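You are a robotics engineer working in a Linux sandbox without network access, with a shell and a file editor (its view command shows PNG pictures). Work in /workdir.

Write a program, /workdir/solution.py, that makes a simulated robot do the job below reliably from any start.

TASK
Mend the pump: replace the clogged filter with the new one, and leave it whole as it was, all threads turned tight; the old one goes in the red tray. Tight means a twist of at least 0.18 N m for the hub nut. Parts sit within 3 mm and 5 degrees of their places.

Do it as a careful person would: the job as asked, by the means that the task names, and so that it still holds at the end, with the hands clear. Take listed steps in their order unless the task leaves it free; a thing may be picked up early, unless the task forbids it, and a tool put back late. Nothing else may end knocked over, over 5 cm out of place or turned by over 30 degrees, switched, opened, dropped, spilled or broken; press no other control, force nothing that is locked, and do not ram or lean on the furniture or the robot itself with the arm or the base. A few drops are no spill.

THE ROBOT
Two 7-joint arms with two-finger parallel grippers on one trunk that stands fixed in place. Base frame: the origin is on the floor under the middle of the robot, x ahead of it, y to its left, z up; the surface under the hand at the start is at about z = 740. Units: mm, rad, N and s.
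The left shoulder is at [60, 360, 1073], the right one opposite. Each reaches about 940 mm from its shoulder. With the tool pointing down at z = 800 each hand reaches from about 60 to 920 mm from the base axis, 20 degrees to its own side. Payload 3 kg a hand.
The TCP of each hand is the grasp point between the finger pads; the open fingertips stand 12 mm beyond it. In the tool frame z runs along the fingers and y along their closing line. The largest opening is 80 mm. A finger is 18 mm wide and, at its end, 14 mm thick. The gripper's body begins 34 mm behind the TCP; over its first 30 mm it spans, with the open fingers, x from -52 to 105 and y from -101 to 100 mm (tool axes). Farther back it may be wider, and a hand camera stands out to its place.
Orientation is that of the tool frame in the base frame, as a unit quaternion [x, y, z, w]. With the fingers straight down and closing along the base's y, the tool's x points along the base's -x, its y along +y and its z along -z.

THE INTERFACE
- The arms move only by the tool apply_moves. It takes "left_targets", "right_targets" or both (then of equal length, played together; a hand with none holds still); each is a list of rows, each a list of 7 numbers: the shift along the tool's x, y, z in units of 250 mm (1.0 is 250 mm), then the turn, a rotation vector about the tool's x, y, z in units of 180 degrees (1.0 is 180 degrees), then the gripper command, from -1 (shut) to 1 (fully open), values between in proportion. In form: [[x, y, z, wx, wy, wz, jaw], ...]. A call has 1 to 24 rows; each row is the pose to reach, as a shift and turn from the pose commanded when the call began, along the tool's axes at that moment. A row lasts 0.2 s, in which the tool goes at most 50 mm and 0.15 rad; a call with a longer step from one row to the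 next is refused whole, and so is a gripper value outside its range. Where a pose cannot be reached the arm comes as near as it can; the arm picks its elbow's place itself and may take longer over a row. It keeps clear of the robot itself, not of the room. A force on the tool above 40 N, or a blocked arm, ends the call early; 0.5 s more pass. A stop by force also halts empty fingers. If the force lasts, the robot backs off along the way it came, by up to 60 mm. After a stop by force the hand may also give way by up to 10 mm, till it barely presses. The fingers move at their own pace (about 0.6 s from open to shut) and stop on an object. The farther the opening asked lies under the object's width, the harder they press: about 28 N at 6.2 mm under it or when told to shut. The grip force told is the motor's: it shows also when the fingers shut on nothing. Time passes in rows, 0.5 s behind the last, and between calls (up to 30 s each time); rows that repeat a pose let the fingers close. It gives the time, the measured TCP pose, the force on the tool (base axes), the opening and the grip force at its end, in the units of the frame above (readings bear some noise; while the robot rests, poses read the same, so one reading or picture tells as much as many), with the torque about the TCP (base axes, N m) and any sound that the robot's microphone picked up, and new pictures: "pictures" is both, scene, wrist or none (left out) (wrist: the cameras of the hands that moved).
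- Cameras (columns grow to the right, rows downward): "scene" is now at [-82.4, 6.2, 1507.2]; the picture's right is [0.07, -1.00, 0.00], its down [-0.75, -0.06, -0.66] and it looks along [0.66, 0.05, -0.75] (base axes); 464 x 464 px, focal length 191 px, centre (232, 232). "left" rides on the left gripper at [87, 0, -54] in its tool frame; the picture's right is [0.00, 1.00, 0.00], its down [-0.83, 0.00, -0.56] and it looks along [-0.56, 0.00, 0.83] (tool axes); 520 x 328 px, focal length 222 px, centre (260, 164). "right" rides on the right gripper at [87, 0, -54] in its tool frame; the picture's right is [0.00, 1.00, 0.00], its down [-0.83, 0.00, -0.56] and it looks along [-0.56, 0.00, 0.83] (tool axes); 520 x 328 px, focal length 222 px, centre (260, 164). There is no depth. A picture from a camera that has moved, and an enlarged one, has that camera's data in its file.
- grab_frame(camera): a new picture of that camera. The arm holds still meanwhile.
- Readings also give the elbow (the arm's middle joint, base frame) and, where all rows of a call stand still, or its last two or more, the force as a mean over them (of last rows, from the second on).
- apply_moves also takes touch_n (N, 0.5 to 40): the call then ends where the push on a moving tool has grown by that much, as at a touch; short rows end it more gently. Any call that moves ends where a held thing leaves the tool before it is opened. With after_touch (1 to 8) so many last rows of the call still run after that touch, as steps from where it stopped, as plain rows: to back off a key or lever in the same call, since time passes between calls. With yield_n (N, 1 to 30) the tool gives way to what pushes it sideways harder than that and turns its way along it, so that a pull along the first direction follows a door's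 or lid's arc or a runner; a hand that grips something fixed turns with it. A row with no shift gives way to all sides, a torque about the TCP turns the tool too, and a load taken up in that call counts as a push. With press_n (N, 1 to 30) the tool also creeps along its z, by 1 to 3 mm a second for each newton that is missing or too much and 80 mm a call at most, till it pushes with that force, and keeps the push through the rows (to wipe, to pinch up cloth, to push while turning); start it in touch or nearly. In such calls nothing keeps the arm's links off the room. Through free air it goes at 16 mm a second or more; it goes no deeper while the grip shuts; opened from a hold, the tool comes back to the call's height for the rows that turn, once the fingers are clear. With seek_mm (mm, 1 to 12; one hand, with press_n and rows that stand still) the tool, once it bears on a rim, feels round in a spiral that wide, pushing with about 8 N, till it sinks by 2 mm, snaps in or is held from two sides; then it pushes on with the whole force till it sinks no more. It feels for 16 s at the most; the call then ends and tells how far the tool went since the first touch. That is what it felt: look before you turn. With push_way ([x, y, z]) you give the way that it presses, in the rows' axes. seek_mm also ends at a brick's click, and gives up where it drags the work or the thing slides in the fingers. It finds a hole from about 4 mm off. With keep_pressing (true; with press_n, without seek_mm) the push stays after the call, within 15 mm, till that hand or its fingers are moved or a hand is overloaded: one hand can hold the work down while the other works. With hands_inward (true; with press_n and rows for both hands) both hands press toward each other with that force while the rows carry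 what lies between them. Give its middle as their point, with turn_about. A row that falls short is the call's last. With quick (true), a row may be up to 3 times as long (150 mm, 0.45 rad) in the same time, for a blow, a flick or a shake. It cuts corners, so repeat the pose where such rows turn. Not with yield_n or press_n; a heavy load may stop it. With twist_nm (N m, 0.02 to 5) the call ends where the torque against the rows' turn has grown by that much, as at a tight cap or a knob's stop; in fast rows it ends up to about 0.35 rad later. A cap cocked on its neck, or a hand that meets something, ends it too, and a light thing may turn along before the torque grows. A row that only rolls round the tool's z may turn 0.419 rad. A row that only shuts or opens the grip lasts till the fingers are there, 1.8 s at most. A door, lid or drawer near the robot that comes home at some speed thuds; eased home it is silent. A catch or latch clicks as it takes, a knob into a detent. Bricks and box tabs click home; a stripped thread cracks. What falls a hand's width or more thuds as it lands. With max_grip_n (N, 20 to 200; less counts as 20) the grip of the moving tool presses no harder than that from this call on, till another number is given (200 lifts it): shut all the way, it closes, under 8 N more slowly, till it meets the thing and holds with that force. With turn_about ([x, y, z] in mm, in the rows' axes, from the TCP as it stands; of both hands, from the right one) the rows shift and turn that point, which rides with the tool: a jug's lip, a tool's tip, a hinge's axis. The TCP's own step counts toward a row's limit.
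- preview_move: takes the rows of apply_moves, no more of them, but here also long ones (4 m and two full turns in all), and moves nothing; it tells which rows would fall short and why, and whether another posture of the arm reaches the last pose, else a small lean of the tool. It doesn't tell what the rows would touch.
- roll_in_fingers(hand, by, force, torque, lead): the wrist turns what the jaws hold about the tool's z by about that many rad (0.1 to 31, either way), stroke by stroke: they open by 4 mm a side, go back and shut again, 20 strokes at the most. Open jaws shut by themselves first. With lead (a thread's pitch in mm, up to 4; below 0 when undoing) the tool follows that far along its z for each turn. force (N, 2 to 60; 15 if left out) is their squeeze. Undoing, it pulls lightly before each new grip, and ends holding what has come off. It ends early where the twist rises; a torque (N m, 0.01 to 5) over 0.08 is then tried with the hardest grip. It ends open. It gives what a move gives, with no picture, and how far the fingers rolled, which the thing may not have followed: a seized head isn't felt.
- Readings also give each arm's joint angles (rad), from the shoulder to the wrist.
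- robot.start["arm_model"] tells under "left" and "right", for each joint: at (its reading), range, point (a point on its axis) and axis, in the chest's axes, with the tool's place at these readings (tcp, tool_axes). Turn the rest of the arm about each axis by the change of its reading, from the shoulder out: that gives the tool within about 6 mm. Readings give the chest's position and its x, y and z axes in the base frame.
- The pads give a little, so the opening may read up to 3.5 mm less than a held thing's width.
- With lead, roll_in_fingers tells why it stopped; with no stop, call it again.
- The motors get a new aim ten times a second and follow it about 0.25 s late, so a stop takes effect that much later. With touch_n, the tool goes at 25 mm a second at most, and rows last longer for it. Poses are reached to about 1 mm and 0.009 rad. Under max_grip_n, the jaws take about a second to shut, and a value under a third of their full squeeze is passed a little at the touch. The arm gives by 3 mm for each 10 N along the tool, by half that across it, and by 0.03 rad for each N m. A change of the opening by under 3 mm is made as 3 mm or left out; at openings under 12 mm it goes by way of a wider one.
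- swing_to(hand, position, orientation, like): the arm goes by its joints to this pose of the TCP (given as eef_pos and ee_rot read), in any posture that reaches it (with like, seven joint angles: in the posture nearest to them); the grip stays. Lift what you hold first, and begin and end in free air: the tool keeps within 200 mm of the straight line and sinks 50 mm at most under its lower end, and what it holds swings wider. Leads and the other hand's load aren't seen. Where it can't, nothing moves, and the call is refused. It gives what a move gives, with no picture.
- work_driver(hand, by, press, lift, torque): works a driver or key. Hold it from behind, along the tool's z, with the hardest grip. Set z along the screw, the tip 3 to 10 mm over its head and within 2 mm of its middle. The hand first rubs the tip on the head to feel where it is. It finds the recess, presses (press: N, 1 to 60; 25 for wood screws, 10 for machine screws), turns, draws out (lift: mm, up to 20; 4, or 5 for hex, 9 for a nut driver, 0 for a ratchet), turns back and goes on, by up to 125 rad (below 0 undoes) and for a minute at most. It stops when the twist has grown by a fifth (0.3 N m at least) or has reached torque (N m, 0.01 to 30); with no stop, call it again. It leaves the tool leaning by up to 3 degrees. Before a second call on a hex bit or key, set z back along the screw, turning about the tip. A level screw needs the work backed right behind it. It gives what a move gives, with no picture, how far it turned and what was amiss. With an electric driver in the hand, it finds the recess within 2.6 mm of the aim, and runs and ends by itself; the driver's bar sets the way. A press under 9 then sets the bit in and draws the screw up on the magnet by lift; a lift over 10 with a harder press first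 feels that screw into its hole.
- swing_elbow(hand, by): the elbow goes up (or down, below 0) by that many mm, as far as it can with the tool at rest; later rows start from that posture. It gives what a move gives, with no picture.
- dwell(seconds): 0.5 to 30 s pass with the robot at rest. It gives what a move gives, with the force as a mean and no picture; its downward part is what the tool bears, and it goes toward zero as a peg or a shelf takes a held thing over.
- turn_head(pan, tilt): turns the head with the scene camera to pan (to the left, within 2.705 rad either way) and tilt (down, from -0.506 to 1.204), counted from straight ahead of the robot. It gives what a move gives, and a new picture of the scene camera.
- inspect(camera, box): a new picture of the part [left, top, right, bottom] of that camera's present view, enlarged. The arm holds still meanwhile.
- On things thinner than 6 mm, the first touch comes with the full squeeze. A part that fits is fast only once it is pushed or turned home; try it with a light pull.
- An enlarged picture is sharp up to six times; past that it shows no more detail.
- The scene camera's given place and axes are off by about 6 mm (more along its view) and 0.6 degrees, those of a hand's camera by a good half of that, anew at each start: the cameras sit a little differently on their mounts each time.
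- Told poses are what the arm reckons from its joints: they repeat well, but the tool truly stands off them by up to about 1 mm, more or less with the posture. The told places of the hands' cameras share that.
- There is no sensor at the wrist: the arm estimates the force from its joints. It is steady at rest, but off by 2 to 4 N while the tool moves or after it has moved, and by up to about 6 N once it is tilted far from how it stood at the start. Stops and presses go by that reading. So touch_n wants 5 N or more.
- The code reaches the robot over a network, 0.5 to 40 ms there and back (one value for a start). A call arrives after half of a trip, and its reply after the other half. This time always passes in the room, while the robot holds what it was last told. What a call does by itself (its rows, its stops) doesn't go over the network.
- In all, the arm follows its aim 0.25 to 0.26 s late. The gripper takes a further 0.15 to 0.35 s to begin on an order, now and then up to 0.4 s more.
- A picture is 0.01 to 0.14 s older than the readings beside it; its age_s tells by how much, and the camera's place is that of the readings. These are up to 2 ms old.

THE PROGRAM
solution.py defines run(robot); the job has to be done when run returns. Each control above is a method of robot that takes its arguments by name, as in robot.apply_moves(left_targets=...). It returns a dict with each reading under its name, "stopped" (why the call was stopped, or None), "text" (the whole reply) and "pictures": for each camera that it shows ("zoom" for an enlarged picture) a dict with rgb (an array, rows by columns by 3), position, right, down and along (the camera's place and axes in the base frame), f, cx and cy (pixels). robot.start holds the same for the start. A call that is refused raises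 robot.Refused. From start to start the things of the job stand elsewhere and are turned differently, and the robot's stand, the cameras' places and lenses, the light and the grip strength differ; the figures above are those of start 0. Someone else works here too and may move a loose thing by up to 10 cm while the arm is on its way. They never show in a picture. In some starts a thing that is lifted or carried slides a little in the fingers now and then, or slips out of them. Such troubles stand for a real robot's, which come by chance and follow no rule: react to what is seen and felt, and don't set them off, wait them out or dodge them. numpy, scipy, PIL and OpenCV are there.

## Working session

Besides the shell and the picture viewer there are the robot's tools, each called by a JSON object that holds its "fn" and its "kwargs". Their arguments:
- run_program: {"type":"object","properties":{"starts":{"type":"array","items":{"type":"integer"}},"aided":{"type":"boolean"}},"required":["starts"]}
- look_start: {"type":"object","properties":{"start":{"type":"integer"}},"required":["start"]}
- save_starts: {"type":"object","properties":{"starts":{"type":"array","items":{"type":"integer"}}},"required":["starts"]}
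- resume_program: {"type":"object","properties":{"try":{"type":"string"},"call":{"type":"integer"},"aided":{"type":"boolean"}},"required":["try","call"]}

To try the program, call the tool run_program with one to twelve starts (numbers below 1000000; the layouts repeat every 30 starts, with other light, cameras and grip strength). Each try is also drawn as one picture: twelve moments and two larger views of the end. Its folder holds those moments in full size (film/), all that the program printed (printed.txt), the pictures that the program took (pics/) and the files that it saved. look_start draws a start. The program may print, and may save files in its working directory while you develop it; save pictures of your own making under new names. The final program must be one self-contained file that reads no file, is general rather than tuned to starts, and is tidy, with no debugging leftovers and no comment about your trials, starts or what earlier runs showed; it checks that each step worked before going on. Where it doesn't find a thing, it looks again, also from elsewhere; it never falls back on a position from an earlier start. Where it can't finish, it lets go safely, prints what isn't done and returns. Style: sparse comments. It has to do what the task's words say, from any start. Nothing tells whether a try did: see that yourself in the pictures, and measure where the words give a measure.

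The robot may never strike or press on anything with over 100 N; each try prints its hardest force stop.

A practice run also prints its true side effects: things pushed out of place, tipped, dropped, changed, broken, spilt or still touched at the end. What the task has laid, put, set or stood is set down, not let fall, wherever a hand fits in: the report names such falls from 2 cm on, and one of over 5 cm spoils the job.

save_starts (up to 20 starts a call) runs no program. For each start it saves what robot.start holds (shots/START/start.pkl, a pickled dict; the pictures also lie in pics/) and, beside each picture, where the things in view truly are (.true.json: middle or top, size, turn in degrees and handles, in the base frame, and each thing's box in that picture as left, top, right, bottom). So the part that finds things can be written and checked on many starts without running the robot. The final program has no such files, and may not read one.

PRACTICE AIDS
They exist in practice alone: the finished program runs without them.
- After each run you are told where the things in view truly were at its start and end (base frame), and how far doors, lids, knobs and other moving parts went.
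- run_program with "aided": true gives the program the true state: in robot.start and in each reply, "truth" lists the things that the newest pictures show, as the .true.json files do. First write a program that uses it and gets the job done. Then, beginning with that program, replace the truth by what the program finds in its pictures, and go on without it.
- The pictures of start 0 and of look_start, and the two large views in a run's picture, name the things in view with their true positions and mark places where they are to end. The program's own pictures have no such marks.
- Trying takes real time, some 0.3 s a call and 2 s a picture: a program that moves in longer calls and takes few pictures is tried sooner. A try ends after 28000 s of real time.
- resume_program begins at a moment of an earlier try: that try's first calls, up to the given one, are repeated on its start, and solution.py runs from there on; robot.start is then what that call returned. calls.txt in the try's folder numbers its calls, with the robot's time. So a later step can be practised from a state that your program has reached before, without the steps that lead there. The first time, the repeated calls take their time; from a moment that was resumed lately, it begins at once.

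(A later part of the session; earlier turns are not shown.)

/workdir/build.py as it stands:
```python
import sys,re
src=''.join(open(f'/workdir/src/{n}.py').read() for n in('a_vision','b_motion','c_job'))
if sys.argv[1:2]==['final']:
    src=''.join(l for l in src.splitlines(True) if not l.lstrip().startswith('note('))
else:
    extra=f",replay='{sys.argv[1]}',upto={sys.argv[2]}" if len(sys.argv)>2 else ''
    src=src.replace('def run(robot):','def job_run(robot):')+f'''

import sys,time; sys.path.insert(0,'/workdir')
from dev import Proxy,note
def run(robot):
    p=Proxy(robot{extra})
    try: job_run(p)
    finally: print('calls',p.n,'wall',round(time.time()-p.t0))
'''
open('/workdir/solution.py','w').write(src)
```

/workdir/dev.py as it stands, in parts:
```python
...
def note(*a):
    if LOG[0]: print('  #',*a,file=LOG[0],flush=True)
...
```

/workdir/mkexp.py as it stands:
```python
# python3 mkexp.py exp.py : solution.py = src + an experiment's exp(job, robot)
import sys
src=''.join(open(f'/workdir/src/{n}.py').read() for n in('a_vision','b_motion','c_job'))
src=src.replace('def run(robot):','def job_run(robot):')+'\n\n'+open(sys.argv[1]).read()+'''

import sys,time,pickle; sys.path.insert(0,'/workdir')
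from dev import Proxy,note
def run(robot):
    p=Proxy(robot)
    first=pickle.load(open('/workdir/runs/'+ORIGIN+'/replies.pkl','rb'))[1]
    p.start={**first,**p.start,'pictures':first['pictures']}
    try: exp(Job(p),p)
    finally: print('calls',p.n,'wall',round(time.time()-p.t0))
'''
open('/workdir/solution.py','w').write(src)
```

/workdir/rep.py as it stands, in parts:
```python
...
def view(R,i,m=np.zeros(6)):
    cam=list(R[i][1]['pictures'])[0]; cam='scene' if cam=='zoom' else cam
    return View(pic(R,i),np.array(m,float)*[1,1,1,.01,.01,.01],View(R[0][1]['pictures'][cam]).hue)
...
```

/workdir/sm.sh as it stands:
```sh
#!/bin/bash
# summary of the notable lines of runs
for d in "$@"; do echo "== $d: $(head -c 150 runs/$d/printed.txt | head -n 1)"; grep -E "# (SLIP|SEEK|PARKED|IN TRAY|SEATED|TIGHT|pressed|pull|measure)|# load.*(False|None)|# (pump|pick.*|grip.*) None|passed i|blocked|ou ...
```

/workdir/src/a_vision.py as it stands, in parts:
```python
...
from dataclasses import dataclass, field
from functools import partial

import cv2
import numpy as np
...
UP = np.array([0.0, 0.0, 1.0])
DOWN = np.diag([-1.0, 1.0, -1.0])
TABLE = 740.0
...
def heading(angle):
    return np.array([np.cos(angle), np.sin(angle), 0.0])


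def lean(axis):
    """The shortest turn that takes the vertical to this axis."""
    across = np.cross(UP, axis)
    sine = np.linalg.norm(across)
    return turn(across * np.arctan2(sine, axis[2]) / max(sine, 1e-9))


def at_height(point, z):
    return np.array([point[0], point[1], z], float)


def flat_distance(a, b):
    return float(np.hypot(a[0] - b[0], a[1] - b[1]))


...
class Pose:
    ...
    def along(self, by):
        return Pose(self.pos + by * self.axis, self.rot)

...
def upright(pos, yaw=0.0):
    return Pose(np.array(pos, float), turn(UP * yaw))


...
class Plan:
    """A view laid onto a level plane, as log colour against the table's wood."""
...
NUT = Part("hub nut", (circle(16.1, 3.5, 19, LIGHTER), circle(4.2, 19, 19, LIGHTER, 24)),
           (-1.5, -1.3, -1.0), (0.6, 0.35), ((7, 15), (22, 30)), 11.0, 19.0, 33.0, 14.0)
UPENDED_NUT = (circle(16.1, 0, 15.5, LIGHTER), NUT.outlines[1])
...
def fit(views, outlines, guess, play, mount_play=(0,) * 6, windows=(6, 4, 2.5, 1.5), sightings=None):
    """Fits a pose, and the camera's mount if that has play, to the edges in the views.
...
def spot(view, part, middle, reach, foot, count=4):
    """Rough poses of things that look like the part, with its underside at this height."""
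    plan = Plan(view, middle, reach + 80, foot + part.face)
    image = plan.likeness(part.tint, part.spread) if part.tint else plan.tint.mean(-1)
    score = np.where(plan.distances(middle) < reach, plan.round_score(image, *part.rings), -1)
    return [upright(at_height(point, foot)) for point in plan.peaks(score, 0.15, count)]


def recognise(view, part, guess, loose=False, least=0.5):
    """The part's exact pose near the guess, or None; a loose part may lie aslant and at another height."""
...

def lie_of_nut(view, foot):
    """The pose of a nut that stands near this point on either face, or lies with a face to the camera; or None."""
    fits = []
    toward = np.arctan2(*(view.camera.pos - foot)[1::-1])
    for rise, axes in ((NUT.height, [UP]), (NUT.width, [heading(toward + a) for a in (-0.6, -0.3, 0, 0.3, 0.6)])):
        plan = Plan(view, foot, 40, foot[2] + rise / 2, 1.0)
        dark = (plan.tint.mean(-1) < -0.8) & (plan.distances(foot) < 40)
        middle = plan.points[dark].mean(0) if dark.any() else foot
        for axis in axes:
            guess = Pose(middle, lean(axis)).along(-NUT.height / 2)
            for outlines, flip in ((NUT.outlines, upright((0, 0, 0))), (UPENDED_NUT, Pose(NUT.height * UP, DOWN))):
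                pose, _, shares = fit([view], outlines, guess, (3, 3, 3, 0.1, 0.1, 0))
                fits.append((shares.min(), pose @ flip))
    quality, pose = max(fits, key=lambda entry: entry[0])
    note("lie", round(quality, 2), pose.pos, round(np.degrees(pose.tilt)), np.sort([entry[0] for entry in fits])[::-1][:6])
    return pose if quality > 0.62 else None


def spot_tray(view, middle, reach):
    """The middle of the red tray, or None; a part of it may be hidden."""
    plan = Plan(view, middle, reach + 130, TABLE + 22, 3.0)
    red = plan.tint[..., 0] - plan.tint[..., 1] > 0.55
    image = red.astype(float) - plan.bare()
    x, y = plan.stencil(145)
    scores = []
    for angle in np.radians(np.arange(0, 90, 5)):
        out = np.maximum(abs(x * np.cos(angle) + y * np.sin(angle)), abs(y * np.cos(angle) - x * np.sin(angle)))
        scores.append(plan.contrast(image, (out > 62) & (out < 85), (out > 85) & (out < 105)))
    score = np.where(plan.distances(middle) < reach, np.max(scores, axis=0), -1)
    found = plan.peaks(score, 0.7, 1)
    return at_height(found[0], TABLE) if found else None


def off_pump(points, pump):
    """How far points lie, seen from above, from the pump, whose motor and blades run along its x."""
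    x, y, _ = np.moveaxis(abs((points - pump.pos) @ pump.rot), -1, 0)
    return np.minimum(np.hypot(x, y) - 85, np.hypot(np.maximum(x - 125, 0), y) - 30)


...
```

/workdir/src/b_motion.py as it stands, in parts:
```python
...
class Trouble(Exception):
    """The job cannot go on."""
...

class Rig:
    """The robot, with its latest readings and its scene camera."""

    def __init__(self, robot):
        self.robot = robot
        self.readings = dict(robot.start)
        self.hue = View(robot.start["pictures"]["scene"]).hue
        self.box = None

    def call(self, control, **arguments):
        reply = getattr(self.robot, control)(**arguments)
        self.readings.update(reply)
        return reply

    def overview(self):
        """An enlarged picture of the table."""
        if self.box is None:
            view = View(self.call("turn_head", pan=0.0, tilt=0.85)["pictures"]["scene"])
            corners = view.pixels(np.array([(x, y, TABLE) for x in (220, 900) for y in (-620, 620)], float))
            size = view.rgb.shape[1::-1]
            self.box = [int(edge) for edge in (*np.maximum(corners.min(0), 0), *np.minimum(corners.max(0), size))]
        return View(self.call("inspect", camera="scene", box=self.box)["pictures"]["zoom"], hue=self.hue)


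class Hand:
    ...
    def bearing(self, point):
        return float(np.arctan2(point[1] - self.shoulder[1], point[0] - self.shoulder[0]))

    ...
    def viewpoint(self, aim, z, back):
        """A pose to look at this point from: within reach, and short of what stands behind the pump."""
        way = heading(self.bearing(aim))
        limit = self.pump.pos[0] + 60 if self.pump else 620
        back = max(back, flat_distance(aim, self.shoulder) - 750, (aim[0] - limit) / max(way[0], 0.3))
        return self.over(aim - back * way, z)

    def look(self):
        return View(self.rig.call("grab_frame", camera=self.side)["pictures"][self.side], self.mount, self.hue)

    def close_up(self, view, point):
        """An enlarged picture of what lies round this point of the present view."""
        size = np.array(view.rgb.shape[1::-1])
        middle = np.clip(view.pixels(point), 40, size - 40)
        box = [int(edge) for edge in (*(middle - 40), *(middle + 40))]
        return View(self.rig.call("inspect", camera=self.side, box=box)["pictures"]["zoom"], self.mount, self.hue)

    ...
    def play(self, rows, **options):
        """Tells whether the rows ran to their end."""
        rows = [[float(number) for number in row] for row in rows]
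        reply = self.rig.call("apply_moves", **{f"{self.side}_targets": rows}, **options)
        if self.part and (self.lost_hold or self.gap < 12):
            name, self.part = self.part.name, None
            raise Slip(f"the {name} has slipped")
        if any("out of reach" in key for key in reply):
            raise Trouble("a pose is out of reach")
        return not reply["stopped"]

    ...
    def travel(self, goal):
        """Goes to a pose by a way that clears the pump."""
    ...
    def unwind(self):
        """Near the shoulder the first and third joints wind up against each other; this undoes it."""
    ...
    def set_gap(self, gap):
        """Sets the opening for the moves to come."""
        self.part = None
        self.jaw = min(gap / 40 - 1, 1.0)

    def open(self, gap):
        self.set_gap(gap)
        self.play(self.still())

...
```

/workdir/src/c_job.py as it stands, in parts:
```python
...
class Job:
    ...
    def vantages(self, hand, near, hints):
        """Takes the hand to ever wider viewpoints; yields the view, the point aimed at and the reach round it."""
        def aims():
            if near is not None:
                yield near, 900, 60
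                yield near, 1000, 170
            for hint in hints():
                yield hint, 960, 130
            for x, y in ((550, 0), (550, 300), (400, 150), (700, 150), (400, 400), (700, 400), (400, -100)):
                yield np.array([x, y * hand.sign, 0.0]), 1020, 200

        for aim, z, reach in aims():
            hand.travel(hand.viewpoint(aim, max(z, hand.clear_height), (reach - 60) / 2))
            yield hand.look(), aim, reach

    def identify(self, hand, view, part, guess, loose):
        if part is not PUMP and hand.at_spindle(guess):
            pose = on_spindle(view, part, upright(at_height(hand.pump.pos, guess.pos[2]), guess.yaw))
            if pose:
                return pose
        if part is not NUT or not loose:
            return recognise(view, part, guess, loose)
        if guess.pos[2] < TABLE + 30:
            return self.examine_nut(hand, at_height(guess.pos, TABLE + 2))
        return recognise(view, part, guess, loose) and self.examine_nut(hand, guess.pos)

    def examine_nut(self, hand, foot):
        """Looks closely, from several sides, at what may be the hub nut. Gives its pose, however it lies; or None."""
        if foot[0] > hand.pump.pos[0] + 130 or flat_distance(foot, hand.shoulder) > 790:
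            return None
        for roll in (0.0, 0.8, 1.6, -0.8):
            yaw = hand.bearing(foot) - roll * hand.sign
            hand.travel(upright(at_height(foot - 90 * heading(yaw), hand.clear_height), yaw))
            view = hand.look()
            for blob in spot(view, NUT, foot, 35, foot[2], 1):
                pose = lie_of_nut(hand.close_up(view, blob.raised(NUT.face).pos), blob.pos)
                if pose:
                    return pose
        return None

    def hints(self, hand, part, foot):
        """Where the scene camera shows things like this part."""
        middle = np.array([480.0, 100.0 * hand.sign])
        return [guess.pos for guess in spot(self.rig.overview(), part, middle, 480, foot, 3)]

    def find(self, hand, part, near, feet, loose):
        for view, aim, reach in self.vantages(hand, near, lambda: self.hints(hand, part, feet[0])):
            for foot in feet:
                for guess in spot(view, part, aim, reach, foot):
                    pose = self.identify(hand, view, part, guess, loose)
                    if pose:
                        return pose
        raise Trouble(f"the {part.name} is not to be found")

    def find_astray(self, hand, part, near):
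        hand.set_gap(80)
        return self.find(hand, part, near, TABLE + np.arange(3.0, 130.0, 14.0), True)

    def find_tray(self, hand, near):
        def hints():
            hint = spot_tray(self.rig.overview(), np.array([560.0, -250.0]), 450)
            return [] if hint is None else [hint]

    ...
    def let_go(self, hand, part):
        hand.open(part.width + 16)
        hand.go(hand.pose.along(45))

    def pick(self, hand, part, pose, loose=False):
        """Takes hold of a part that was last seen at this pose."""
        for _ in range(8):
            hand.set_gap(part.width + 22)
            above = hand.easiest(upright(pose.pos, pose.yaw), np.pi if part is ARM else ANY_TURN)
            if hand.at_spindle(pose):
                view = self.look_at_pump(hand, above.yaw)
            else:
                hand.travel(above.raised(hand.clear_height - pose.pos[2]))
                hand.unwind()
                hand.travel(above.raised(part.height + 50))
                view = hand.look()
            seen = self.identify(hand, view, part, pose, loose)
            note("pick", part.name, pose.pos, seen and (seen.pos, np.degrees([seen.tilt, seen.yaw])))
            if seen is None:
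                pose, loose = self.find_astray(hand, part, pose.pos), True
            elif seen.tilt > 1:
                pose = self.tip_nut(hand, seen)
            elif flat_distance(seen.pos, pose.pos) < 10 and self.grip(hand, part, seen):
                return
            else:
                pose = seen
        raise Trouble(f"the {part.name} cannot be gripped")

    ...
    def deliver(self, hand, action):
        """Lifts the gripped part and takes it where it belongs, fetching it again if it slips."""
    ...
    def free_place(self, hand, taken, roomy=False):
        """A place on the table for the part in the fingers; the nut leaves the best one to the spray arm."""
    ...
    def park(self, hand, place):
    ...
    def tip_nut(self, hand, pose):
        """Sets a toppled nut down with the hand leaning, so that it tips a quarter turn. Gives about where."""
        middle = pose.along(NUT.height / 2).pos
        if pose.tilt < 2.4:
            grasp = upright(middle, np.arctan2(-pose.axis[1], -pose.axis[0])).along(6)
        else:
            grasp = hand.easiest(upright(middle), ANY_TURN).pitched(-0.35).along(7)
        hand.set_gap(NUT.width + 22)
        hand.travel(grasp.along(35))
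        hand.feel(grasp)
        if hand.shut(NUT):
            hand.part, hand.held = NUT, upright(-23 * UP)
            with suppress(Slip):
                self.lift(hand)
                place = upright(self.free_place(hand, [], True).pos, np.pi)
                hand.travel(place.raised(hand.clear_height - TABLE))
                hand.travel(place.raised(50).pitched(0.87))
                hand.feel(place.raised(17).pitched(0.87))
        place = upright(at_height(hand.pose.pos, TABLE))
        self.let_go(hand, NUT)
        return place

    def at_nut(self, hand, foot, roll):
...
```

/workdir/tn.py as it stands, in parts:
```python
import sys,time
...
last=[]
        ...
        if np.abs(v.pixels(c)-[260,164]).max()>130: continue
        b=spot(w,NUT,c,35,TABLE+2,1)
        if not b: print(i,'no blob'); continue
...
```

```bash
cd /workdir; python3 - <<'E'
p='src/a_vision.py'; s=open(p).read()
a=s.index('def lie_of_nut'); b=s.index('def spot_tray')
s=s[:a]+'''def dark_lumps(view, near, reach, z):
    """The middles, at this height, of the dark patches near a point that are about as large as the nut."""
    plan = Plan(view, near, reach + 45, z, 1.0)
    _, _, stats, centres = cv2.connectedComponentsWithStats((plan.tint.mean(-1) < -0.8).astype(np.uint8))
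    middles = [plan.points[0, 0] + (row, column, 0)
               for (column, row), area in zip(centres[1:], stats[1:, cv2.CC_STAT_AREA]) if 450 < area < 2100]
    return [middle for middle in middles if flat_distance(middle, near) < reach]


def lie_of_nut(view, near):
    """The pose of a nut that stands near this point on either face, or lies with a face to the camera; or None."""
    eye = view.camera.pos - near
    level = [heading(np.arctan2(eye[1], eye[0]) + aside) for aside in (-0.6, -0.3, 0, 0.3, 0.6)]
    fits = []
    for size, axes in ((NUT.height, [UP]), (NUT.width, level)):
        for middle, axis in product(dark_lumps(view, near, 25, TABLE + size / 2), axes):
            guess = Pose(middle, lean(axis)).along(-NUT.height / 2)
            for outlines, flip in ((NUT.outlines, upright((0, 0, 0))), (UPENDED_NUT, Pose(NUT.height * UP, DOWN))):
                pose, _, shares = fit([view], outlines, guess, (3, 3, 3, 0.1, 0.1, 0))
                fits.append((shares.min(), pose @ flip))
    quality, pose = max(fits, key=lambda entry: entry[0], default=(0, None))
    note("lie", round(quality, 2), pose and pose.pos, pose and round(np.degrees(pose.tilt)), np.sort([entry[0] for entry in fits])[::-1][:6])
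    return pose if quality > 0.62 else None


'''+s[b:]
s=s.replace("from functools import partial\n","from functools import partial\nfrom itertools import product\n")
open(p,'w').write(s)

p='src/b_motion.py'; s=open(p).read()
s=s.replace('''class Rig:''','''class OutOfReach(Trouble):
    """The arm has fallen short of a pose."""


class Rig:''')
s=s.replace('raise Trouble("a pose is out of reach")','raise OutOfReach("a pose is out of reach")')
s=s.replace('''    def close_up(self''','''    def look_from(self, pose):
        """The view from this pose, or from as near to it as the arm gets."""
        with suppress(OutOfReach):
            self.travel(pose)
        return self.look()

    def close_up(self''')
open(p,'w').write(s)

p='src/c_job.py'; s=open(p).read()
s=s.replace('''            hand.travel(hand.viewpoint(aim, max(z, hand.clear_height), (reach - 60) / 2))
            yield hand.look(), aim, reach
''','''            yield hand.look_from(hand.viewpoint(aim, max(z, hand.clear_height), (reach - 60) / 2)), aim, reach
''')
a=s.index('        if part is not NUT or not loose:'); b=s.index('    def hints(')
s=s[:a]+'''        return recognise(view, part, guess, loose)

    def identify_nut(self, hand, view, guess):
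        """The pose of a nut that has gone astray, however it lies; or None. The leaflet shows nuts too."""
        if guess.pos[0] > hand.pump.pos[0] + 130 or flat_distance(guess.pos, hand.shoulder) > 790:
            return None
        if guess.pos[2] > TABLE + 30 and off_pump(guess.pos, hand.pump) > 0:
            return None
        if guess.pos[2] < TABLE + 10 and dark_lumps(view, guess.pos, 20, TABLE + 13):
            for roll in (0.0, 0.8, 1.6, -0.8):
                yaw = hand.bearing(guess.pos) - roll * hand.sign
                hand.unwind()
                near = hand.look_from(upright(at_height(guess.pos - 90 * heading(yaw), hand.clear_height), yaw))
                for lump in dark_lumps(near, guess.pos, 35, TABLE + 13):
                    pose = lie_of_nut(hand.close_up(near, lump), lump)
                    if pose:
                        return pose
        return self.identify(hand, view, NUT, guess, True)

'''+s[b:]
s=s.replace('''                    pose = self.identify(hand, view, part, guess, loose)
                    if pose:
                        return pose
        raise Trouble(f"the {part.name} is not to be found")
''','''                    if part is NUT:
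                        pose = self.identify_nut(hand, view, guess)
                    else:
                        pose = self.identify(hand, view, part, guess, loose)
                    if pose:
                        return pose
        raise Trouble(f"the {part.name} is not to be found")
''')
s=s.replace('''        hand.set_gap(80)
        return self.find(hand, part, near, TABLE + np.arange(3.0, 130.0, 14.0), True)
''','''        """Finds a part that is not where it was left; a toppled nut is turned upright."""
        for _ in range(6):
            hand.set_gap(80)
            pose = self.find(hand, part, near, TABLE + np.arange(3.0, 130.0, 14.0), True)
            if part is not NUT or pose.tilt < 1:
                return pose
            near = self.tip_nut(hand, pose)
        raise Trouble("the hub nut does not come upright")
''')
s=s.replace('''            elif seen.tilt > 1:
                pose = self.tip_nut(hand, seen)
''','')
s=s.replace('''        """Takes hold of a part that was last seen at this pose."""
        for _ in range(8):''','''        """Takes hold of a part that was last seen at this pose."""
        for _ in range(6):''')
s=s.replace('''        place = upright(at_height(hand.pose.pos, TABLE))
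        self.let_go(hand, NUT)
        return place
''','''        near = hand.pose.pos
        self.let_go(hand, NUT)
        hand.unwind()
        return near
''')
s=s.replace('''        hand.set_gap(NUT.width + 22)
        hand.travel(grasp.along(35))''','''        hand.set_gap(NUT.width + 22)
        hand.unwind()
        hand.travel(grasp.along(35))''')
open(p,'w').write(s)
s=open('tn.py').read()
s=s.replace("b=spot(w,NUT,c,35,TABLE+2,1)","b=[upright(x) for x in dark_lumps(w,c,35,TABLE+13)]")
open('tn.py','w').write(s)
E
python3 tn.py 022_start21 023_start21 | grep -v None | cut -c1-120
cat > e1.py <<'E'
ORIGIN='020_start21'
def exp(job,robot):
    h=job.right; h.pump=upright((634.59,-62.14,800.99),np.radians(-76.7)); h.mount=np.array([1.38,1.85,4.29,.0031,-.0034,.0014])
    pose=job.find(h,NUT,h.pose.pos,[TABLE+3],True)
    note('FOUND',pose.pos,pose.axis)
    at=job.tip_nut(h,pose@Pose(NUT.height*UP,DOWN))
    job.pick(h,NUT,job.find_astray(h,NUT,at),True)
    place=job.free_place(h,[])
    job.deliver(h,lambda:job.park(h,place))
E
python3 mkexp.py e1.py
```

```text
3 tilt 90 from 138 blob [2.19 0.28] [0.83 0.83 0.38 0.21] [-0.59  1.34  1.  ] t90 a108
15 tilt 90 from -103 blob [-1.02  2.62] [0.88 0.88 0.25 0.21] [-0.18 -0.72  1.32] t91 a106
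18 tilt 90 from -73 blob [-1.33  2.64] [1.   1.   0.97 0.21] [ 0.47 -1.15  1.61] t89 a106
21 tilt 90 from -44 blob [-1.72  2.66] [0.9  0.86 0.25 0.21] [ 0.79 -0.32  0.85] t90 a111
31 tilt 90 from -91 blob [-0.22  3.95] [0.96 0.96 0.93 0.25] [ 0.65 -0.61  1.87] t90 a109
57 tilt 180 from -123 blob [-2.93 -5.57] [0.99 0.17 0.12 0.12] [-1.22 -1.1   1.5 ] t179 a-115
80 tilt 90 from -156 blob [4.8  0.66] [0.97 0.88 0.25 0.21] [-0.54 -0.78  1.33] t90 a0
89 tilt 90 from 159 blob [ 5.18 -0.83] [1.   0.96 0.89 0.29] [-0.74  0.66  1.72] t90 a1
94 tilt 90 from -155 blob [4.75 1.56] [0.92 0.86 0.21 0.21] [-0.73 -0.18  1.32] t91 a1
103 tilt 90 from 159 blob [ 5.12 -0.8 ] [0.93 0.92 0.62 0.29] [-0.63  0.67  1.71] t90 a1
106 tilt 90 from -155 blob [5.2  1.46] [0.92 0.88 0.25 0.21] [-0.48 -0.06  1.46] t90 a1
115 tilt 90 from 160 blob [ 5.37 -0.84] [0.97 0.97 0.88 0.21] [-0.24  0.43  1.4 ] t90 a-1
120 tilt 90 from -154 blob [4.68 1.39] [0.93 0.88 0.25 0.21] [-0.53 -0.17  1.34] t90 a1
129 tilt 90 from 159 blob [ 5.02 -1.09] [0.99 0.96 0.75 0.25] [-0.52  0.59  1.72] t90 a1
```

{"fn": "resume_program", "kwargs": {"try": "020_start21", "call": 72, "aided": true}}

```text
start 21: the program ran to its end; ended at 270 s after 98 calls; force stops 0; side effects: none; picture: runs/024_start21/film.png
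truly, at the start (base frame, mm): dishwasher pump middle [639.0, -81.0, 801.0], turned -77.0 degrees; new filter middle [628.0, 212.0, 763.0], turned 154.0 degrees; blue spray arm middle [635.0, -63.0, 838.0], turned -77.0 degrees; hub nut middle [635.0, -63.0, 857.0], turned -77.0 degrees; clogged filter middle [635.0, -63.0, 809.0], turned -77.0 degrees; dwp scrap top [541.0, -353.0, 744.0], turned -95.0 degrees; spare part board middle [636.0, 171.0, 744.0], turned -101.0 degrees; red tray middle [541.0, -353.0, 752.0], turned -95.0 degrees
truly, at the end (base frame, mm): dishwasher pump middle [639.0, -81.0, 801.0], turned -77.0 degrees; new filter middle [628.0, 212.0, 763.0], turned 154.0 degrees; blue spray arm middle [635.0, -62.0, 838.0], turned -77.0 degrees; hub nut middle [363.0, 58.0, 749.0], turned -56.0 degrees; clogged filter middle [635.0, -62.0, 810.0], turned -77.0 degrees; dwp scrap top [541.0, -353.0, 744.0], turned -95.0 degrees; spare part board middle [636.0, 171.0, 744.0], turned -101.0 degrees; kitchen scale middle [620.0, 755.0, 889.0], turned 90.0 degrees
calls 98 wall 166
```

```bash
cd /workdir; grep -E "# |TRUE|swing_to|stopped|reach" runs/024_start21/log.txt | sed 's/array//g; s/  */ /g; s/Tz [-0-9.]* //' | awk '/TRUE/{t=$0; next} {if(t)print t; t=""; print}' | cut -c1-150
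```

```text
 TRUE P[639,-81,801] y-77 t0 f740 F[628,212,763] y154 t0 f748 A[635,-62,838] y-77 t0 f828 N[510,130,755] y19 t90 f734 O[635,-62,810] y-77 t0 f794 B[63
 # lie 0.29 [503.64 121.6 757. ] 92 [0.29 0.25 0.21 0.17 0.17 0.12]
 TRUE L[927,78,873] y-88 t0 f740
 # lie 1.0 [512.82 120.19 756.2 ] 89 [1. 0.99 0.92 0.21 0.17 0.17]
 # FOUND [512.82 120.19 756.2 ] [-0.32 0.95 0.01]
 TRUE N[401,-23,782] y107 t138 f760
22 157.4 exp>tip_nut>feel r 17 {'touch_n': 7.0} [393.9, -22.1, 765.5] q3,7 0.733 -0.461 F [-1.4, 1.0, 0.8] g 29.6 stopped in row 15 (right hand): the 
 TRUE N[401,-22,757] y107 t138 f736
23 158.5 exp>tip_nut>feel r 5 {'touch_n': 7.0} [394.4, -22.1, 765.4] q3,7 0.731 -0.461 F [-0.6, 0.8, 0.6] g 29.6 stopped in row 3 (right hand): the fo
28 169.2 exp>tip_nut>unwind r swing_to {'hand': 'right', 'position': [361.8, -22.4, 950.5], 'orientation': [-0.408, 0.913, -0.001, 0.0], 'like': [0.84
 # unwind [0.162, 0.506, 0.812, 2.557, -2.018, 1.07, -0.452] [0.834, -0.094, 0.007, 2.532, -0.002, 0.7, 0.002]
 # lie 0.99 [397.24 -23.15 760.04] 179 [0.99 0.33 0.25 0.17 0.17 0.17]
 TRUE N[431,158,786] y-105 t110 f761
44 196.9 find_astray>tip_nut>feel r 17 {'touch_n': 7.0} [422.4, 157.8, 763.8] q3,7 -0.545 -0.705 F [-0.4, 2.0, -0.4] g 31.9 stopped in row 15 (right h
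 TRUE N[430,158,759] y-105 t110 f734
45 198.0 find_astray>tip_nut>feel r 5 {'touch_n': 7.0} [422.2, 157.9, 763.8] q3,7 -0.545 -0.703 F [-1.4, 1.0, -0.8] g 31.9 stopped in row 3 (right han
 TRUE N[426,162,755] y-93 t90 f734
 # lie 0.38 [420.71 151.57 755.89] 91 [0.38 0.36 0.32 0.25 0.25 0.21]
 # lie 0.25 [426.29 168.15 758.24] 87 [0.25 0.25 0.17 0.17 0.17 0.17]
 # lie 0.96 [417.58 162.73 755.47] 91 [0.96 0.92 0.4 0.21 0.12 0.08]
 TRUE N[379,-62,749] y-67 t0 f740
 # lie 0.97 [378.79 -62.35 740.42] 0 [0.97 0.33 0.29 0.12 0.12 0.12]
 # pick hub nut [378.79 -62.35 740.42] (([378.66, -62.5 , 740.83]), ([ 0.61, -0. ]))
 TRUE N[380,-62,750] y-67 t0 f740
 # grip hub nut [ -0.56 0. -14.18] (([ -0.56, 0. , -14.18]), ([ -0.15, 0.1 , -60.42]))
 TRUE N[363,58,779] y-57 t0 f769
 # load (([ -0.56, 0. , -14.18]), ([ -0.15, 0.1 , -60.42]), True)
94 266.9 set_down>lower>feel r 16 {'touch_n': 7.0} [362.5, 58.3, 755.1] q3,7 0.045 -0.257 F [1.5, 2.7, 1.7] g 31.9 stopped in row 16 (right hand): the
 TRUE N[363,58,750] y-56 t0 f740
95 268.2 set_down>lower>feel r 3 {'touch_n': 7.0} [362.7, 58.5, 755.1] q3,7 0.045 -0.257 F [0.6, 3.0, 2.1] g 31.9 stopped in row 3 (right hand): the f
```

View /workdir/runs/024_start21/film.png

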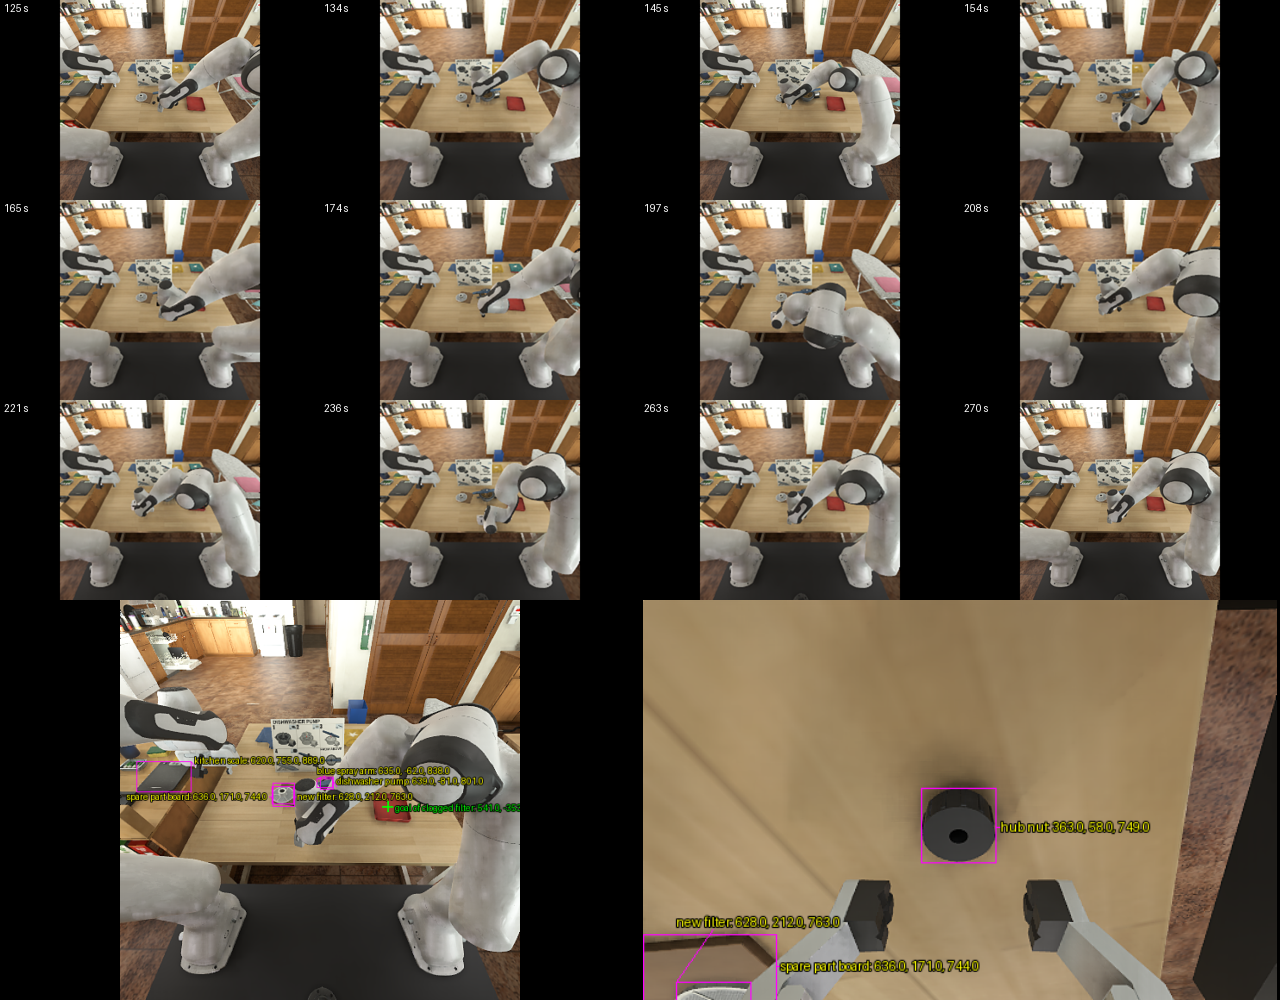

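```bash
cd /workdir; W=120 ./sm.sh 020_start29 020_start22 020_start18 020_start20 | grep -v -E "measure|pull|SEATED"; grep -n -E "# (twist 1[0-9]|TIGHT|SLIP)" runs/020_start*/log.txt | awk -F: '{print $1}' | uniq -c; python3 build.py 020_start21 72
```

```text
== 020_start29: The pump is mended.
 # load (([ -0.77, -0.06, -38.97]), ([ 0.99, -0.52, -110.49]), False)
 # SLIP clogged filter [ 641.2 -402. 788.5]
 # load (([ -0.48, 0.18, -35.69]), ([ -0.08, 0.14, -13.1 ]), False)
 # load (([ -0.52, 0.05, -42.01]), ([ 0.02, 0.3 , -13.1 ]), False)
 # SLIP clogged filter [ 636.9 -402.4 802.6]
 # load (([ 0.34, 0.29, -34.4 ]), ([ -0.04, 0.02, -12.05]), False)
 # IN TRAY [-0.79 19.68 3.95] 0.16041695952962945
 # load (([ -0.4 , 1.05, -27.72]), ([ 0.05, -0.1 , 23.56]), False)
 # pressed [ 0.84 -0.04 0.16] [-3.6, 2.0, 18.3]
 # TIGHT [0.22 0.25 0.33 0.67] 0.46
== 020_start22: The pump is mended.
 # IN TRAY [-0.35 -0.89 4.1 ] 0.13646879799207257
 # pressed [ 0.46 -0.36 0.16] [-0.3, 1.6, 1.9]
 # TIGHT [0.3 0.38 0.39 0.49] 0.48
== 020_start18: The pump is mended.
 # load (([ 1.22, 0.31, -14.22]), ([ 0.08, 0.24, -0. ]), False)
 # load (([ -0.53, 0.44, -35.78]), ([-0.3 , -0.76, 37.34]), False)
 # IN TRAY [-0.42 -0.29 3.85] 0.029149283126222947
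 # pressed [0.41 0.28 0.92] [-1.0, -0.4, 2.4]
 # TIGHT [0.36 0.37 0.37 0.43] 0.49
== 020_start20: The pump is mended.
 # SLIP hub nut [333.5 76. 840.6]
 # load (([ 0. , 0.25, -36.49]), ([-0.16, -0.68, 13.5 ]), False)
 # IN TRAY [-0.92 -0.69 4.09] 0.24512224460460558
 # pressed [-0.16 0.06 0.17] [-1.5, 0.9, 3.3]
 # TIGHT [0.35 0.21 0.45 0.49] 0.65
     11 runs/020_start18/log.txt
      1 runs/020_start19/log.txt
      2 runs/020_start20/log.txt
      1 runs/020_start21/log.txt
     13 runs/020_start22/log.txt
      1 runs/020_start23/log.txt
      9 runs/020_start25/log.txt
      1 runs/020_start27/log.txt
      2 runs/020_start28/log.txt
      3 runs/020_start29/log.txt
```

{"fn": "resume_program", "kwargs": {"try": "020_start21", "call": 72, "aided": true}}

```text
start 21: the program ran to its end; ended at 552 s after 293 calls; force stops 0; side effects: none; picture: runs/025_start21/film.png
truly, at the start (base frame, mm): dishwasher pump middle [639.0, -81.0, 801.0], turned -77.0 degrees; new filter middle [628.0, 212.0, 763.0], turned 154.0 degrees; blue spray arm middle [635.0, -63.0, 838.0], turned -77.0 degrees; hub nut middle [635.0, -63.0, 857.0], turned -77.0 degrees; clogged filter middle [635.0, -63.0, 809.0], turned -77.0 degrees; dwp scrap top [541.0, -353.0, 744.0], turned -95.0 degrees; spare part board middle [636.0, 171.0, 744.0], turned -101.0 degrees; red tray middle [541.0, -353.0, 752.0], turned -95.0 degrees
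truly, at the end (base frame, mm): dishwasher pump middle [639.0, -81.0, 801.0], turned -77.0 degrees; new filter middle [635.0, -63.0, 810.0], turned 163.0 degrees; blue spray arm middle [636.0, -62.0, 838.0], turned -77.0 degrees; hub nut middle [635.0, -62.0, 857.0], turned 106.0 degrees; clogged filter middle [540.0, -355.0, 759.0], turned -94.0 degrees; dwp scrap top [541.0, -353.0, 744.0], turned -95.0 degrees; red tray middle [541.0, -353.0, 752.0], turned -95.0 degrees; spare part board middle [636.0, 171.0, 744.0], turned -101.0 degrees; kitchen scale middle [620.0, 755.0, 889.0], turned 90.0 degrees
The pump is mended.
calls 365 wall 554
```

```bash
cd /workdir; awk '/remove_filter>pick_off_pump|pick_off_pump>look_at_pump/ {c++} c>=2' runs/020_start29/log.txt | grep -v -E "grab_frame|inspect" | sed 's/array//g; s/  */ /g; s/q3,7 [-0-9.]* [-0-9.]* //; s/Tz [-0-9.]* //; s/stopped in row/STOP/; s/(right hand): the //' | awk '/IN TRAY/{exit} {print}' | cut -c1-150 | tail -n 95 | head -n 78
```

```text
146 216.1 vantages>travel>go r 11 [493.9, -40.5, 1018.2] F [0.9, -1.7, -2.7] g 38.5 
 TRUE O[494,-40,1001] y-76 t0 f985
 TRUE O[494,-41,1001] y-76 t0 f985
148 218.1 vantages>travel>go r 7 [480.6, -309.2, 1019.6] F [0.2, -0.9, -2.7] g 38.5 
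 TRUE O[480,-309,1003] y-105 t0 f987
150 219.9 vantages>travel>go r 6 [340.7, -186.1, 1020.0] F [0.7, -2.2, -3.1] g 38.5 
 TRUE O[340,-186,1003] y-81 t0 f987
152 221.9 vantages>travel>go r 7 [582.1, -190.1, 1020.4] F [-0.4, -2.0, -1.5] g 38.5 
 TRUE O[582,-190,1003] y-94 t1 f987
 TRUE O[582,-190,1004] y-94 t1 f987
154 224.1 carry>travel>go r 7 [638.4, -401.5, 904.5] F [1.1, -0.4, -2.4] g 38.5 
 TRUE O[638,-401,884] y-99 t0 f868
155 226.2 carry>travel>go r 8 [636.7, -401.7, 802.4] F [1.2, -1.6, -1.7] g 38.5 
 TRUE O[636,-402,782] y-99 t0 f766
 TRUE O[636,-401,782] y-99 t0 f766
 # load (([ -0.48, 0.18, -35.69]), ([ -0.08, 0.14, -13.1 ]), False)
157 227.6 carry>travel>go r 2 [637.9, -402.4, 809.6] F [0.4, -0.4, -4.0] g 38.5 
 TRUE O[637,-402,789] y-99 t0 f773
158 229.3 set_down>lower>feel r 16 {'touch_n': 7.0} [637.8, -402.2, 800.8] F [2.1, -0.3, 0.5] g 38.5 STOP 6 force on the tool changed
 TRUE O[637,-402,780] y-99 t0 f764
159 230.5 set_down>lower>feel r 12 {'touch_n': 7.0} [638.1, -402.2, 800.3] F [1.3, -1.0, -0.9] g 38.5 STOP 4 force on the tool changed
 TRUE O[638,-402,780] y-99 t1 f764
160 231.5 discard>set_down>go r 2 [637.5, -402.2, 830.3] F [-0.4, -2.7, -1.2] g 38.5 
 TRUE O[637,-402,810] y-99 t1 f794
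161 232.6 vantages>travel>go r 3 [637.1, -401.6, 912.4] F [1.3, -0.9, -2.6] g 38.5 
 TRUE O[637,-401,892] y-99 t1 f876
162 233.9 vantages>travel>go r 4 [581.7, -398.0, 912.7] F [1.3, -0.8, -0.1] g 38.5 
 TRUE O[581,-398,893] y-117 t0 f876
 TRUE O[581,-398,892] y-117 t0 f876
164 235.1 vantages>travel>go r 3 [581.9, -397.5, 1000.0] F [0.2, -1.2, -0.3] g 38.5 
 TRUE O[581,-397,980] y-117 t1 f963
167 236.5 vantages>travel>go r 3 [582.1, -433.5, 959.4] F [1.1, -1.0, -0.2] g 38.5 
 TRUE O[582,-433,939] y-120 t1 f923
169 239.3 vantages>travel>go r 11 [493.1, -41.6, 1019.2] F [0.7, -0.7, -0.9] g 38.5 
 TRUE O[493,-42,999] y-76 t1 f983
171 241.3 vantages>travel>go r 7 [480.5, -308.3, 1021.2] F [-0.6, -2.0, -1.9] g 38.5 
 TRUE O[480,-308,1001] y-106 t1 f984
173 243.3 vantages>travel>go r 6 [340.7, -186.9, 1019.5] F [1.4, -0.6, -1.8] g 38.5 
 TRUE O[340,-187,999] y-80 t0 f983
175 245.5 vantages>travel>go r 7 [581.2, -190.2, 1020.4] F [0.0, -2.2, -1.0] g 38.5 
 TRUE O[581,-190,1000] y-94 t0 f984
177 247.7 carry>travel>go r 7 [637.4, -401.9, 911.6] F [2.0, -0.1, -2.5] g 38.1 
 TRUE O[637,-402,885] y-99 t1 f869
178 249.8 carry>travel>go r 8 [637.9, -401.7, 810.2] F [0.0, -1.4, -0.8] g 38.1 
 TRUE O[638,-402,784] y-99 t0 f768
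 # load (([ -0.52, 0.05, -42.01]), ([ 0.02, 0.3 , -13.1 ]), False)
180 251.1 carry>travel>go r 2 [637.1, -401.9, 815.8] F [0.3, 0.6, -2.1] g 38.1 
 TRUE O[637,-402,789] y-99 t0 f773
181 252.6 set_down>lower>feel r 16 {'touch_n': 7.0} [636.9, -402.4, 802.6] F [1.6, 1.1, 0.2] g 27.5 STOP 7 held thing left the tool;
 TRUE O[638,-410,759] y-99 t0 f744
 # SLIP clogged filter [ 636.9 -402.4 802.6]
182 254.2 remove_filter>open r 1 [637.0, -402.1, 803.0] F [1.0, 1.0, 0.3] g 80.1 
183 255.3 vantages>travel>go r 3 [636.5, -402.0, 889.0] F [1.1, -0.3, -1.7] g 80.1 
184 256.6 vantages>travel>go r 4 [582.0, -397.7, 899.6] F [-0.3, -2.2, 0.1] g 80.1 
186 258.0 pick>travel>go r 4 [638.5, -409.6, 889.2] F [-0.2, -1.0, -0.8] g 62.9 
187 259.7 pick>travel>go r 6 [638.9, -409.1, 824.3] F [0.3, -1.2, 1.0] g 62.9 
 # pick clogged filter [ 638.56 -409.17 743.42] (([ 637.85, -409.48, 744.3 ]), ([0.11, 0. ]))
189 261.1 grip>travel>go r 4 [637.8, -409.2, 793.7] F [1.0, -1.3, -0.5] g 62.9 
190 263.8 pick>grip>feel r 11 {'touch_n': 7.0} [638.2, -409.8, 771.7] F [0.2, -0.1, 1.0] g 62.9 
191 265.4 pick>grip>shut r 1 [637.7, -409.5, 771.7] F [-0.3, 0.0, -2.1] g 38.5 
 TRUE O[638,-409,760] y-100 t0 f744
 # grip clogged filter [ -0.4 0. -27.4] (([ -0.4, 0. , -27.4]), ([ -0.29, 0.13, -12.05]))
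193 266.8 remove_filter>lift>go r 4 [637.0, -409.9, 792.0] F [-1.3, 0.3, -3.3] g 38.5 
 TRUE O[638,-410,780] y-100 t0 f764
194 268.1 vantages>travel>go r 4 [637.8, -409.5, 904.4] F [0.4, 0.6, -0.2] g 38.5 
 TRUE O[638,-409,892] y-100 t0 f877
195 269.5 vantages>travel>go r 4 [581.3, -417.2, 904.0] F [1.9, -2.1, 0.2] g 38.5 
 TRUE O[582,-417,892] y-118 t0 f876
197 270.9 vantages>travel>go r 4 [581.9, -417.7, 1001.3] F [-0.4, -2.3, -1.8] g 38.5 
 TRUE O[582,-418,989] y-118 t0 f973
200 272.1 vantages>travel>go r 2 [581.6, -433.1, 958.8] F [1.3, -1.8, -0.3] g 38.5 
 TRUE O[582,-433,947] y-119 t0 f931
202 274.9 vantages>travel>go r 11 [494.5, -41.3, 1019.8] F [1.3, -2.5, -1.9] g 38.5 
 TRUE O[495,-41,1008] y-75 t0 f992
204 276.9 vantages>travel>go r 7 [479.9, -308.7, 1020.3] F [1.5, -0.3, -2.3] g 38.5 
 TRUE O[480,-308,1008] y-105 t0 f993
206 278.7 vantages>travel>go r 6 [340.6, -186.9, 1020.2] F [0.4, -0.4, -2.3] g 38.5 
 TRUE O[341,-187,1001] y-81 t0 f985
```

```bash
cd /workdir; for r in 019_start14 020_start20; do awk '/remove_filter>pick_off_pump|remove_filter>unwind/ {c=1} /remove_filter>go/ {c=1} c' runs/$r/log.txt | grep -v -E "grab_frame|inspect" | sed 's/array//g; s/  */ /g; s/q3,7 [-0-9.]* [-0-9.]* //; s/Tz [-0-9.]* //; s/stopped in row/STOP/; s/(right hand): the //' | awk '/# load/{print; exit} {print}' | cut -c1-130 | tail -n 32; echo; done
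```

```text
 TRUE O[593,14,821] y-150 t0 f806
103 162.0 remove_filter>open r 1 [592.8, 14.7, 842.0] F [1.0, 0.3, 0.2] g 63.5 
 TRUE O[593,14,810] y-150 t0 f794
104 163.2 look_at_pump>travel>go r 3 [593.0, 14.5, 896.6] F [1.4, -0.6, -0.5] g 63.5 
 # pump [593.31 14.67 801.58]
 # spindle clogged filter [593.26 14.62 799. ] [0.6]
 # pick clogged filter [593.2 14.76 800.58] (([593.26, 14.62, 799. ]), ([ 0.54, -0. ]))
106 164.8 grip>travel>go r 5 [593.4, 16.0, 848.3] F [0.8, -1.0, 1.1] g 63.5 
107 166.5 pick>grip>feel r 6 {'touch_n': 7.0} [593.8, 14.8, 830.0] F [0.6, -0.2, 0.3] g 63.5 
108 168.2 pick>grip>shut r 1 [593.7, 14.4, 829.8] F [0.1, -1.5, 1.2] g 38.4 
 # grip clogged filter [ -0.22 0. -31. ] (([ -0.22, 0. , -31. ]), ([ 0.09, 0.14, -51.95]))
109 171.5 remove_filter>lift>go r 14 [594.3, 13.9, 905.3] F [-0.1, -0.9, 0.3] g 38.4 
 TRUE O[594,13,885] y-150 t0 f869
110 173.7 vantages>travel>go r 8 [524.5, -266.7, 908.4] F [0.2, -0.5, -0.6] g 38.4 
 TRUE O[524,-267,888] y169 t1 f872
112 175.1 vantages>travel>go r 4 [471.8, -277.4, 999.5] F [1.0, 0.5, 0.0] g 38.4 
 TRUE O[471,-278,980] y169 t0 f964
 TRUE O[472,-278,979] y169 t0 f964
 TRUE O[472,-278,980] y169 t0 f964
115 176.4 vantages>travel>go r 2 [462.7, -270.8, 960.7] F [1.0, 0.0, -0.1] g 38.4 
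 TRUE O[462,-271,941] y170 t0 f925
117 178.6 vantages>travel>go r 7 [492.9, -40.8, 1021.0] F [-0.2, 0.1, -0.2] g 38.4 
 TRUE O[493,-41,1001] y-166 t1 f984
119 180.8 vantages>travel>go r 7 [480.3, -309.0, 1019.1] F [1.1, -0.1, 0.0] g 38.4 
 TRUE O[480,-309,999] y165 t0 f983
121 182.7 vantages>travel>go r 6 [340.6, -186.7, 1020.4] F [1.8, -0.5, -0.2] g 38.4 
 TRUE O[340,-187,1000] y-171 t1 f984
123 184.7 carry>travel>go r 7 [529.2, -266.5, 907.0] F [0.4, -0.1, -0.8] g 38.4 
 TRUE O[529,-267,887] y-173 t1 f871
124 186.9 carry>travel>go r 8 [529.3, -266.8, 805.4] F [-1.1, -0.1, 0.3] g 38.4 
 TRUE O[529,-267,785] y-173 t1 f769
 # load (([ -0.19, -0.01, -35.59]), ([ 0.37, -0.86, -51.95]), False)

 TRUE O[524,-76,821] y-118 t0 f806
117 183.4 remove_filter>open r 1 [525.3, -75.7, 842.0] F [0.5, -0.3, 0.9] g 63.2 
 TRUE O[524,-76,810] y-118 t0 f794
118 184.5 look_at_pump>travel>go r 3 [524.9, -75.5, 896.5] F [-0.4, -0.2, -0.2] g 63.2 
 # pump [524.92 -76. 801.47]
 # spindle clogged filter [524.89 -76.07 798.56] [0.65]
 # pick clogged filter [524.87 -75.79 800.47] (([524.89, -76.07, 798.56]), ([ 0.45, 61.55]))
120 186.1 grip>travel>go r 5 [525.3, -75.6, 847.8] F [-0.5, -1.5, 0.8] g 63.2 
121 188.6 pick>grip>feel r 10 {'touch_n': 7.0} [525.2, -76.0, 830.3] F [-0.7, 0.0, -0.4] g 63.2 
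122 190.4 pick>grip>shut r 1 [525.1, -75.9, 830.4] F [-0.5, 0.2, -0.4] g 40.1 
 # grip clogged filter [ -0.07 0. -31.74] (([ -0.07, 0. , -31.74]), ([-0. , 0.09, 13.5 ]))
123 193.7 remove_filter>lift>go r 14 [524.6, -75.6, 905.9] F [-1.9, 2.5, -0.8] g 40.1 
 TRUE O[524,-76,885] y-118 t0 f870
124 195.8 vantages>travel>go r 8 [585.7, -352.0, 910.2] F [-1.1, -2.3, -0.5] g 40.1 
 TRUE O[585,-352,889] y-165 t1 f873
126 197.2 vantages>travel>go r 4 [575.7, -352.0, 999.9] F [0.7, -2.3, -2.4] g 40.1 
 TRUE O[575,-352,979] y-166 t1 f962
129 198.3 vantages>travel>go r 2 [584.4, -359.4, 959.4] F [-0.7, 0.7, 0.1] g 40.1 
 TRUE O[584,-359,939] y-166 t0 f923
131 200.7 vantages>travel>go r 9 [493.1, -41.3, 1021.5] F [0.1, 0.9, -0.3] g 40.1 
 TRUE O[493,-41,1000] y-130 t1 f984
133 202.7 vantages>travel>go r 7 [481.1, -308.6, 1018.9] F [-0.6, 0.1, -0.8] g 40.1 
 TRUE O[480,-309,998] y-159 t0 f983
135 204.5 vantages>travel>go r 6 [340.2, -186.9, 1019.6] F [-0.3, -1.6, -0.2] g 40.1 
 TRUE O[340,-187,999] y-135 t1 f982
137 206.5 vantages>travel>go r 7 [585.6, -187.4, 1020.7] F [-0.9, -0.2, -1.0] g 40.1 
 TRUE O[585,-187,1000] y-148 t0 f984
139 208.3 carry>travel>go r 6 [630.7, -351.0, 909.0] F [-1.0, -0.6, -1.4] g 40.1 
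 TRUE O[630,-351,888] y-148 t1 f872
140 210.4 carry>travel>go r 8 [631.9, -350.3, 805.5] F [-1.0, 0.0, -0.5] g 40.1 
 TRUE O[631,-350,785] y-149 t1 f768
 # load (([ 0. , 0.25, -36.49]), ([-0.16, -0.68, 13.5 ]), False)
```

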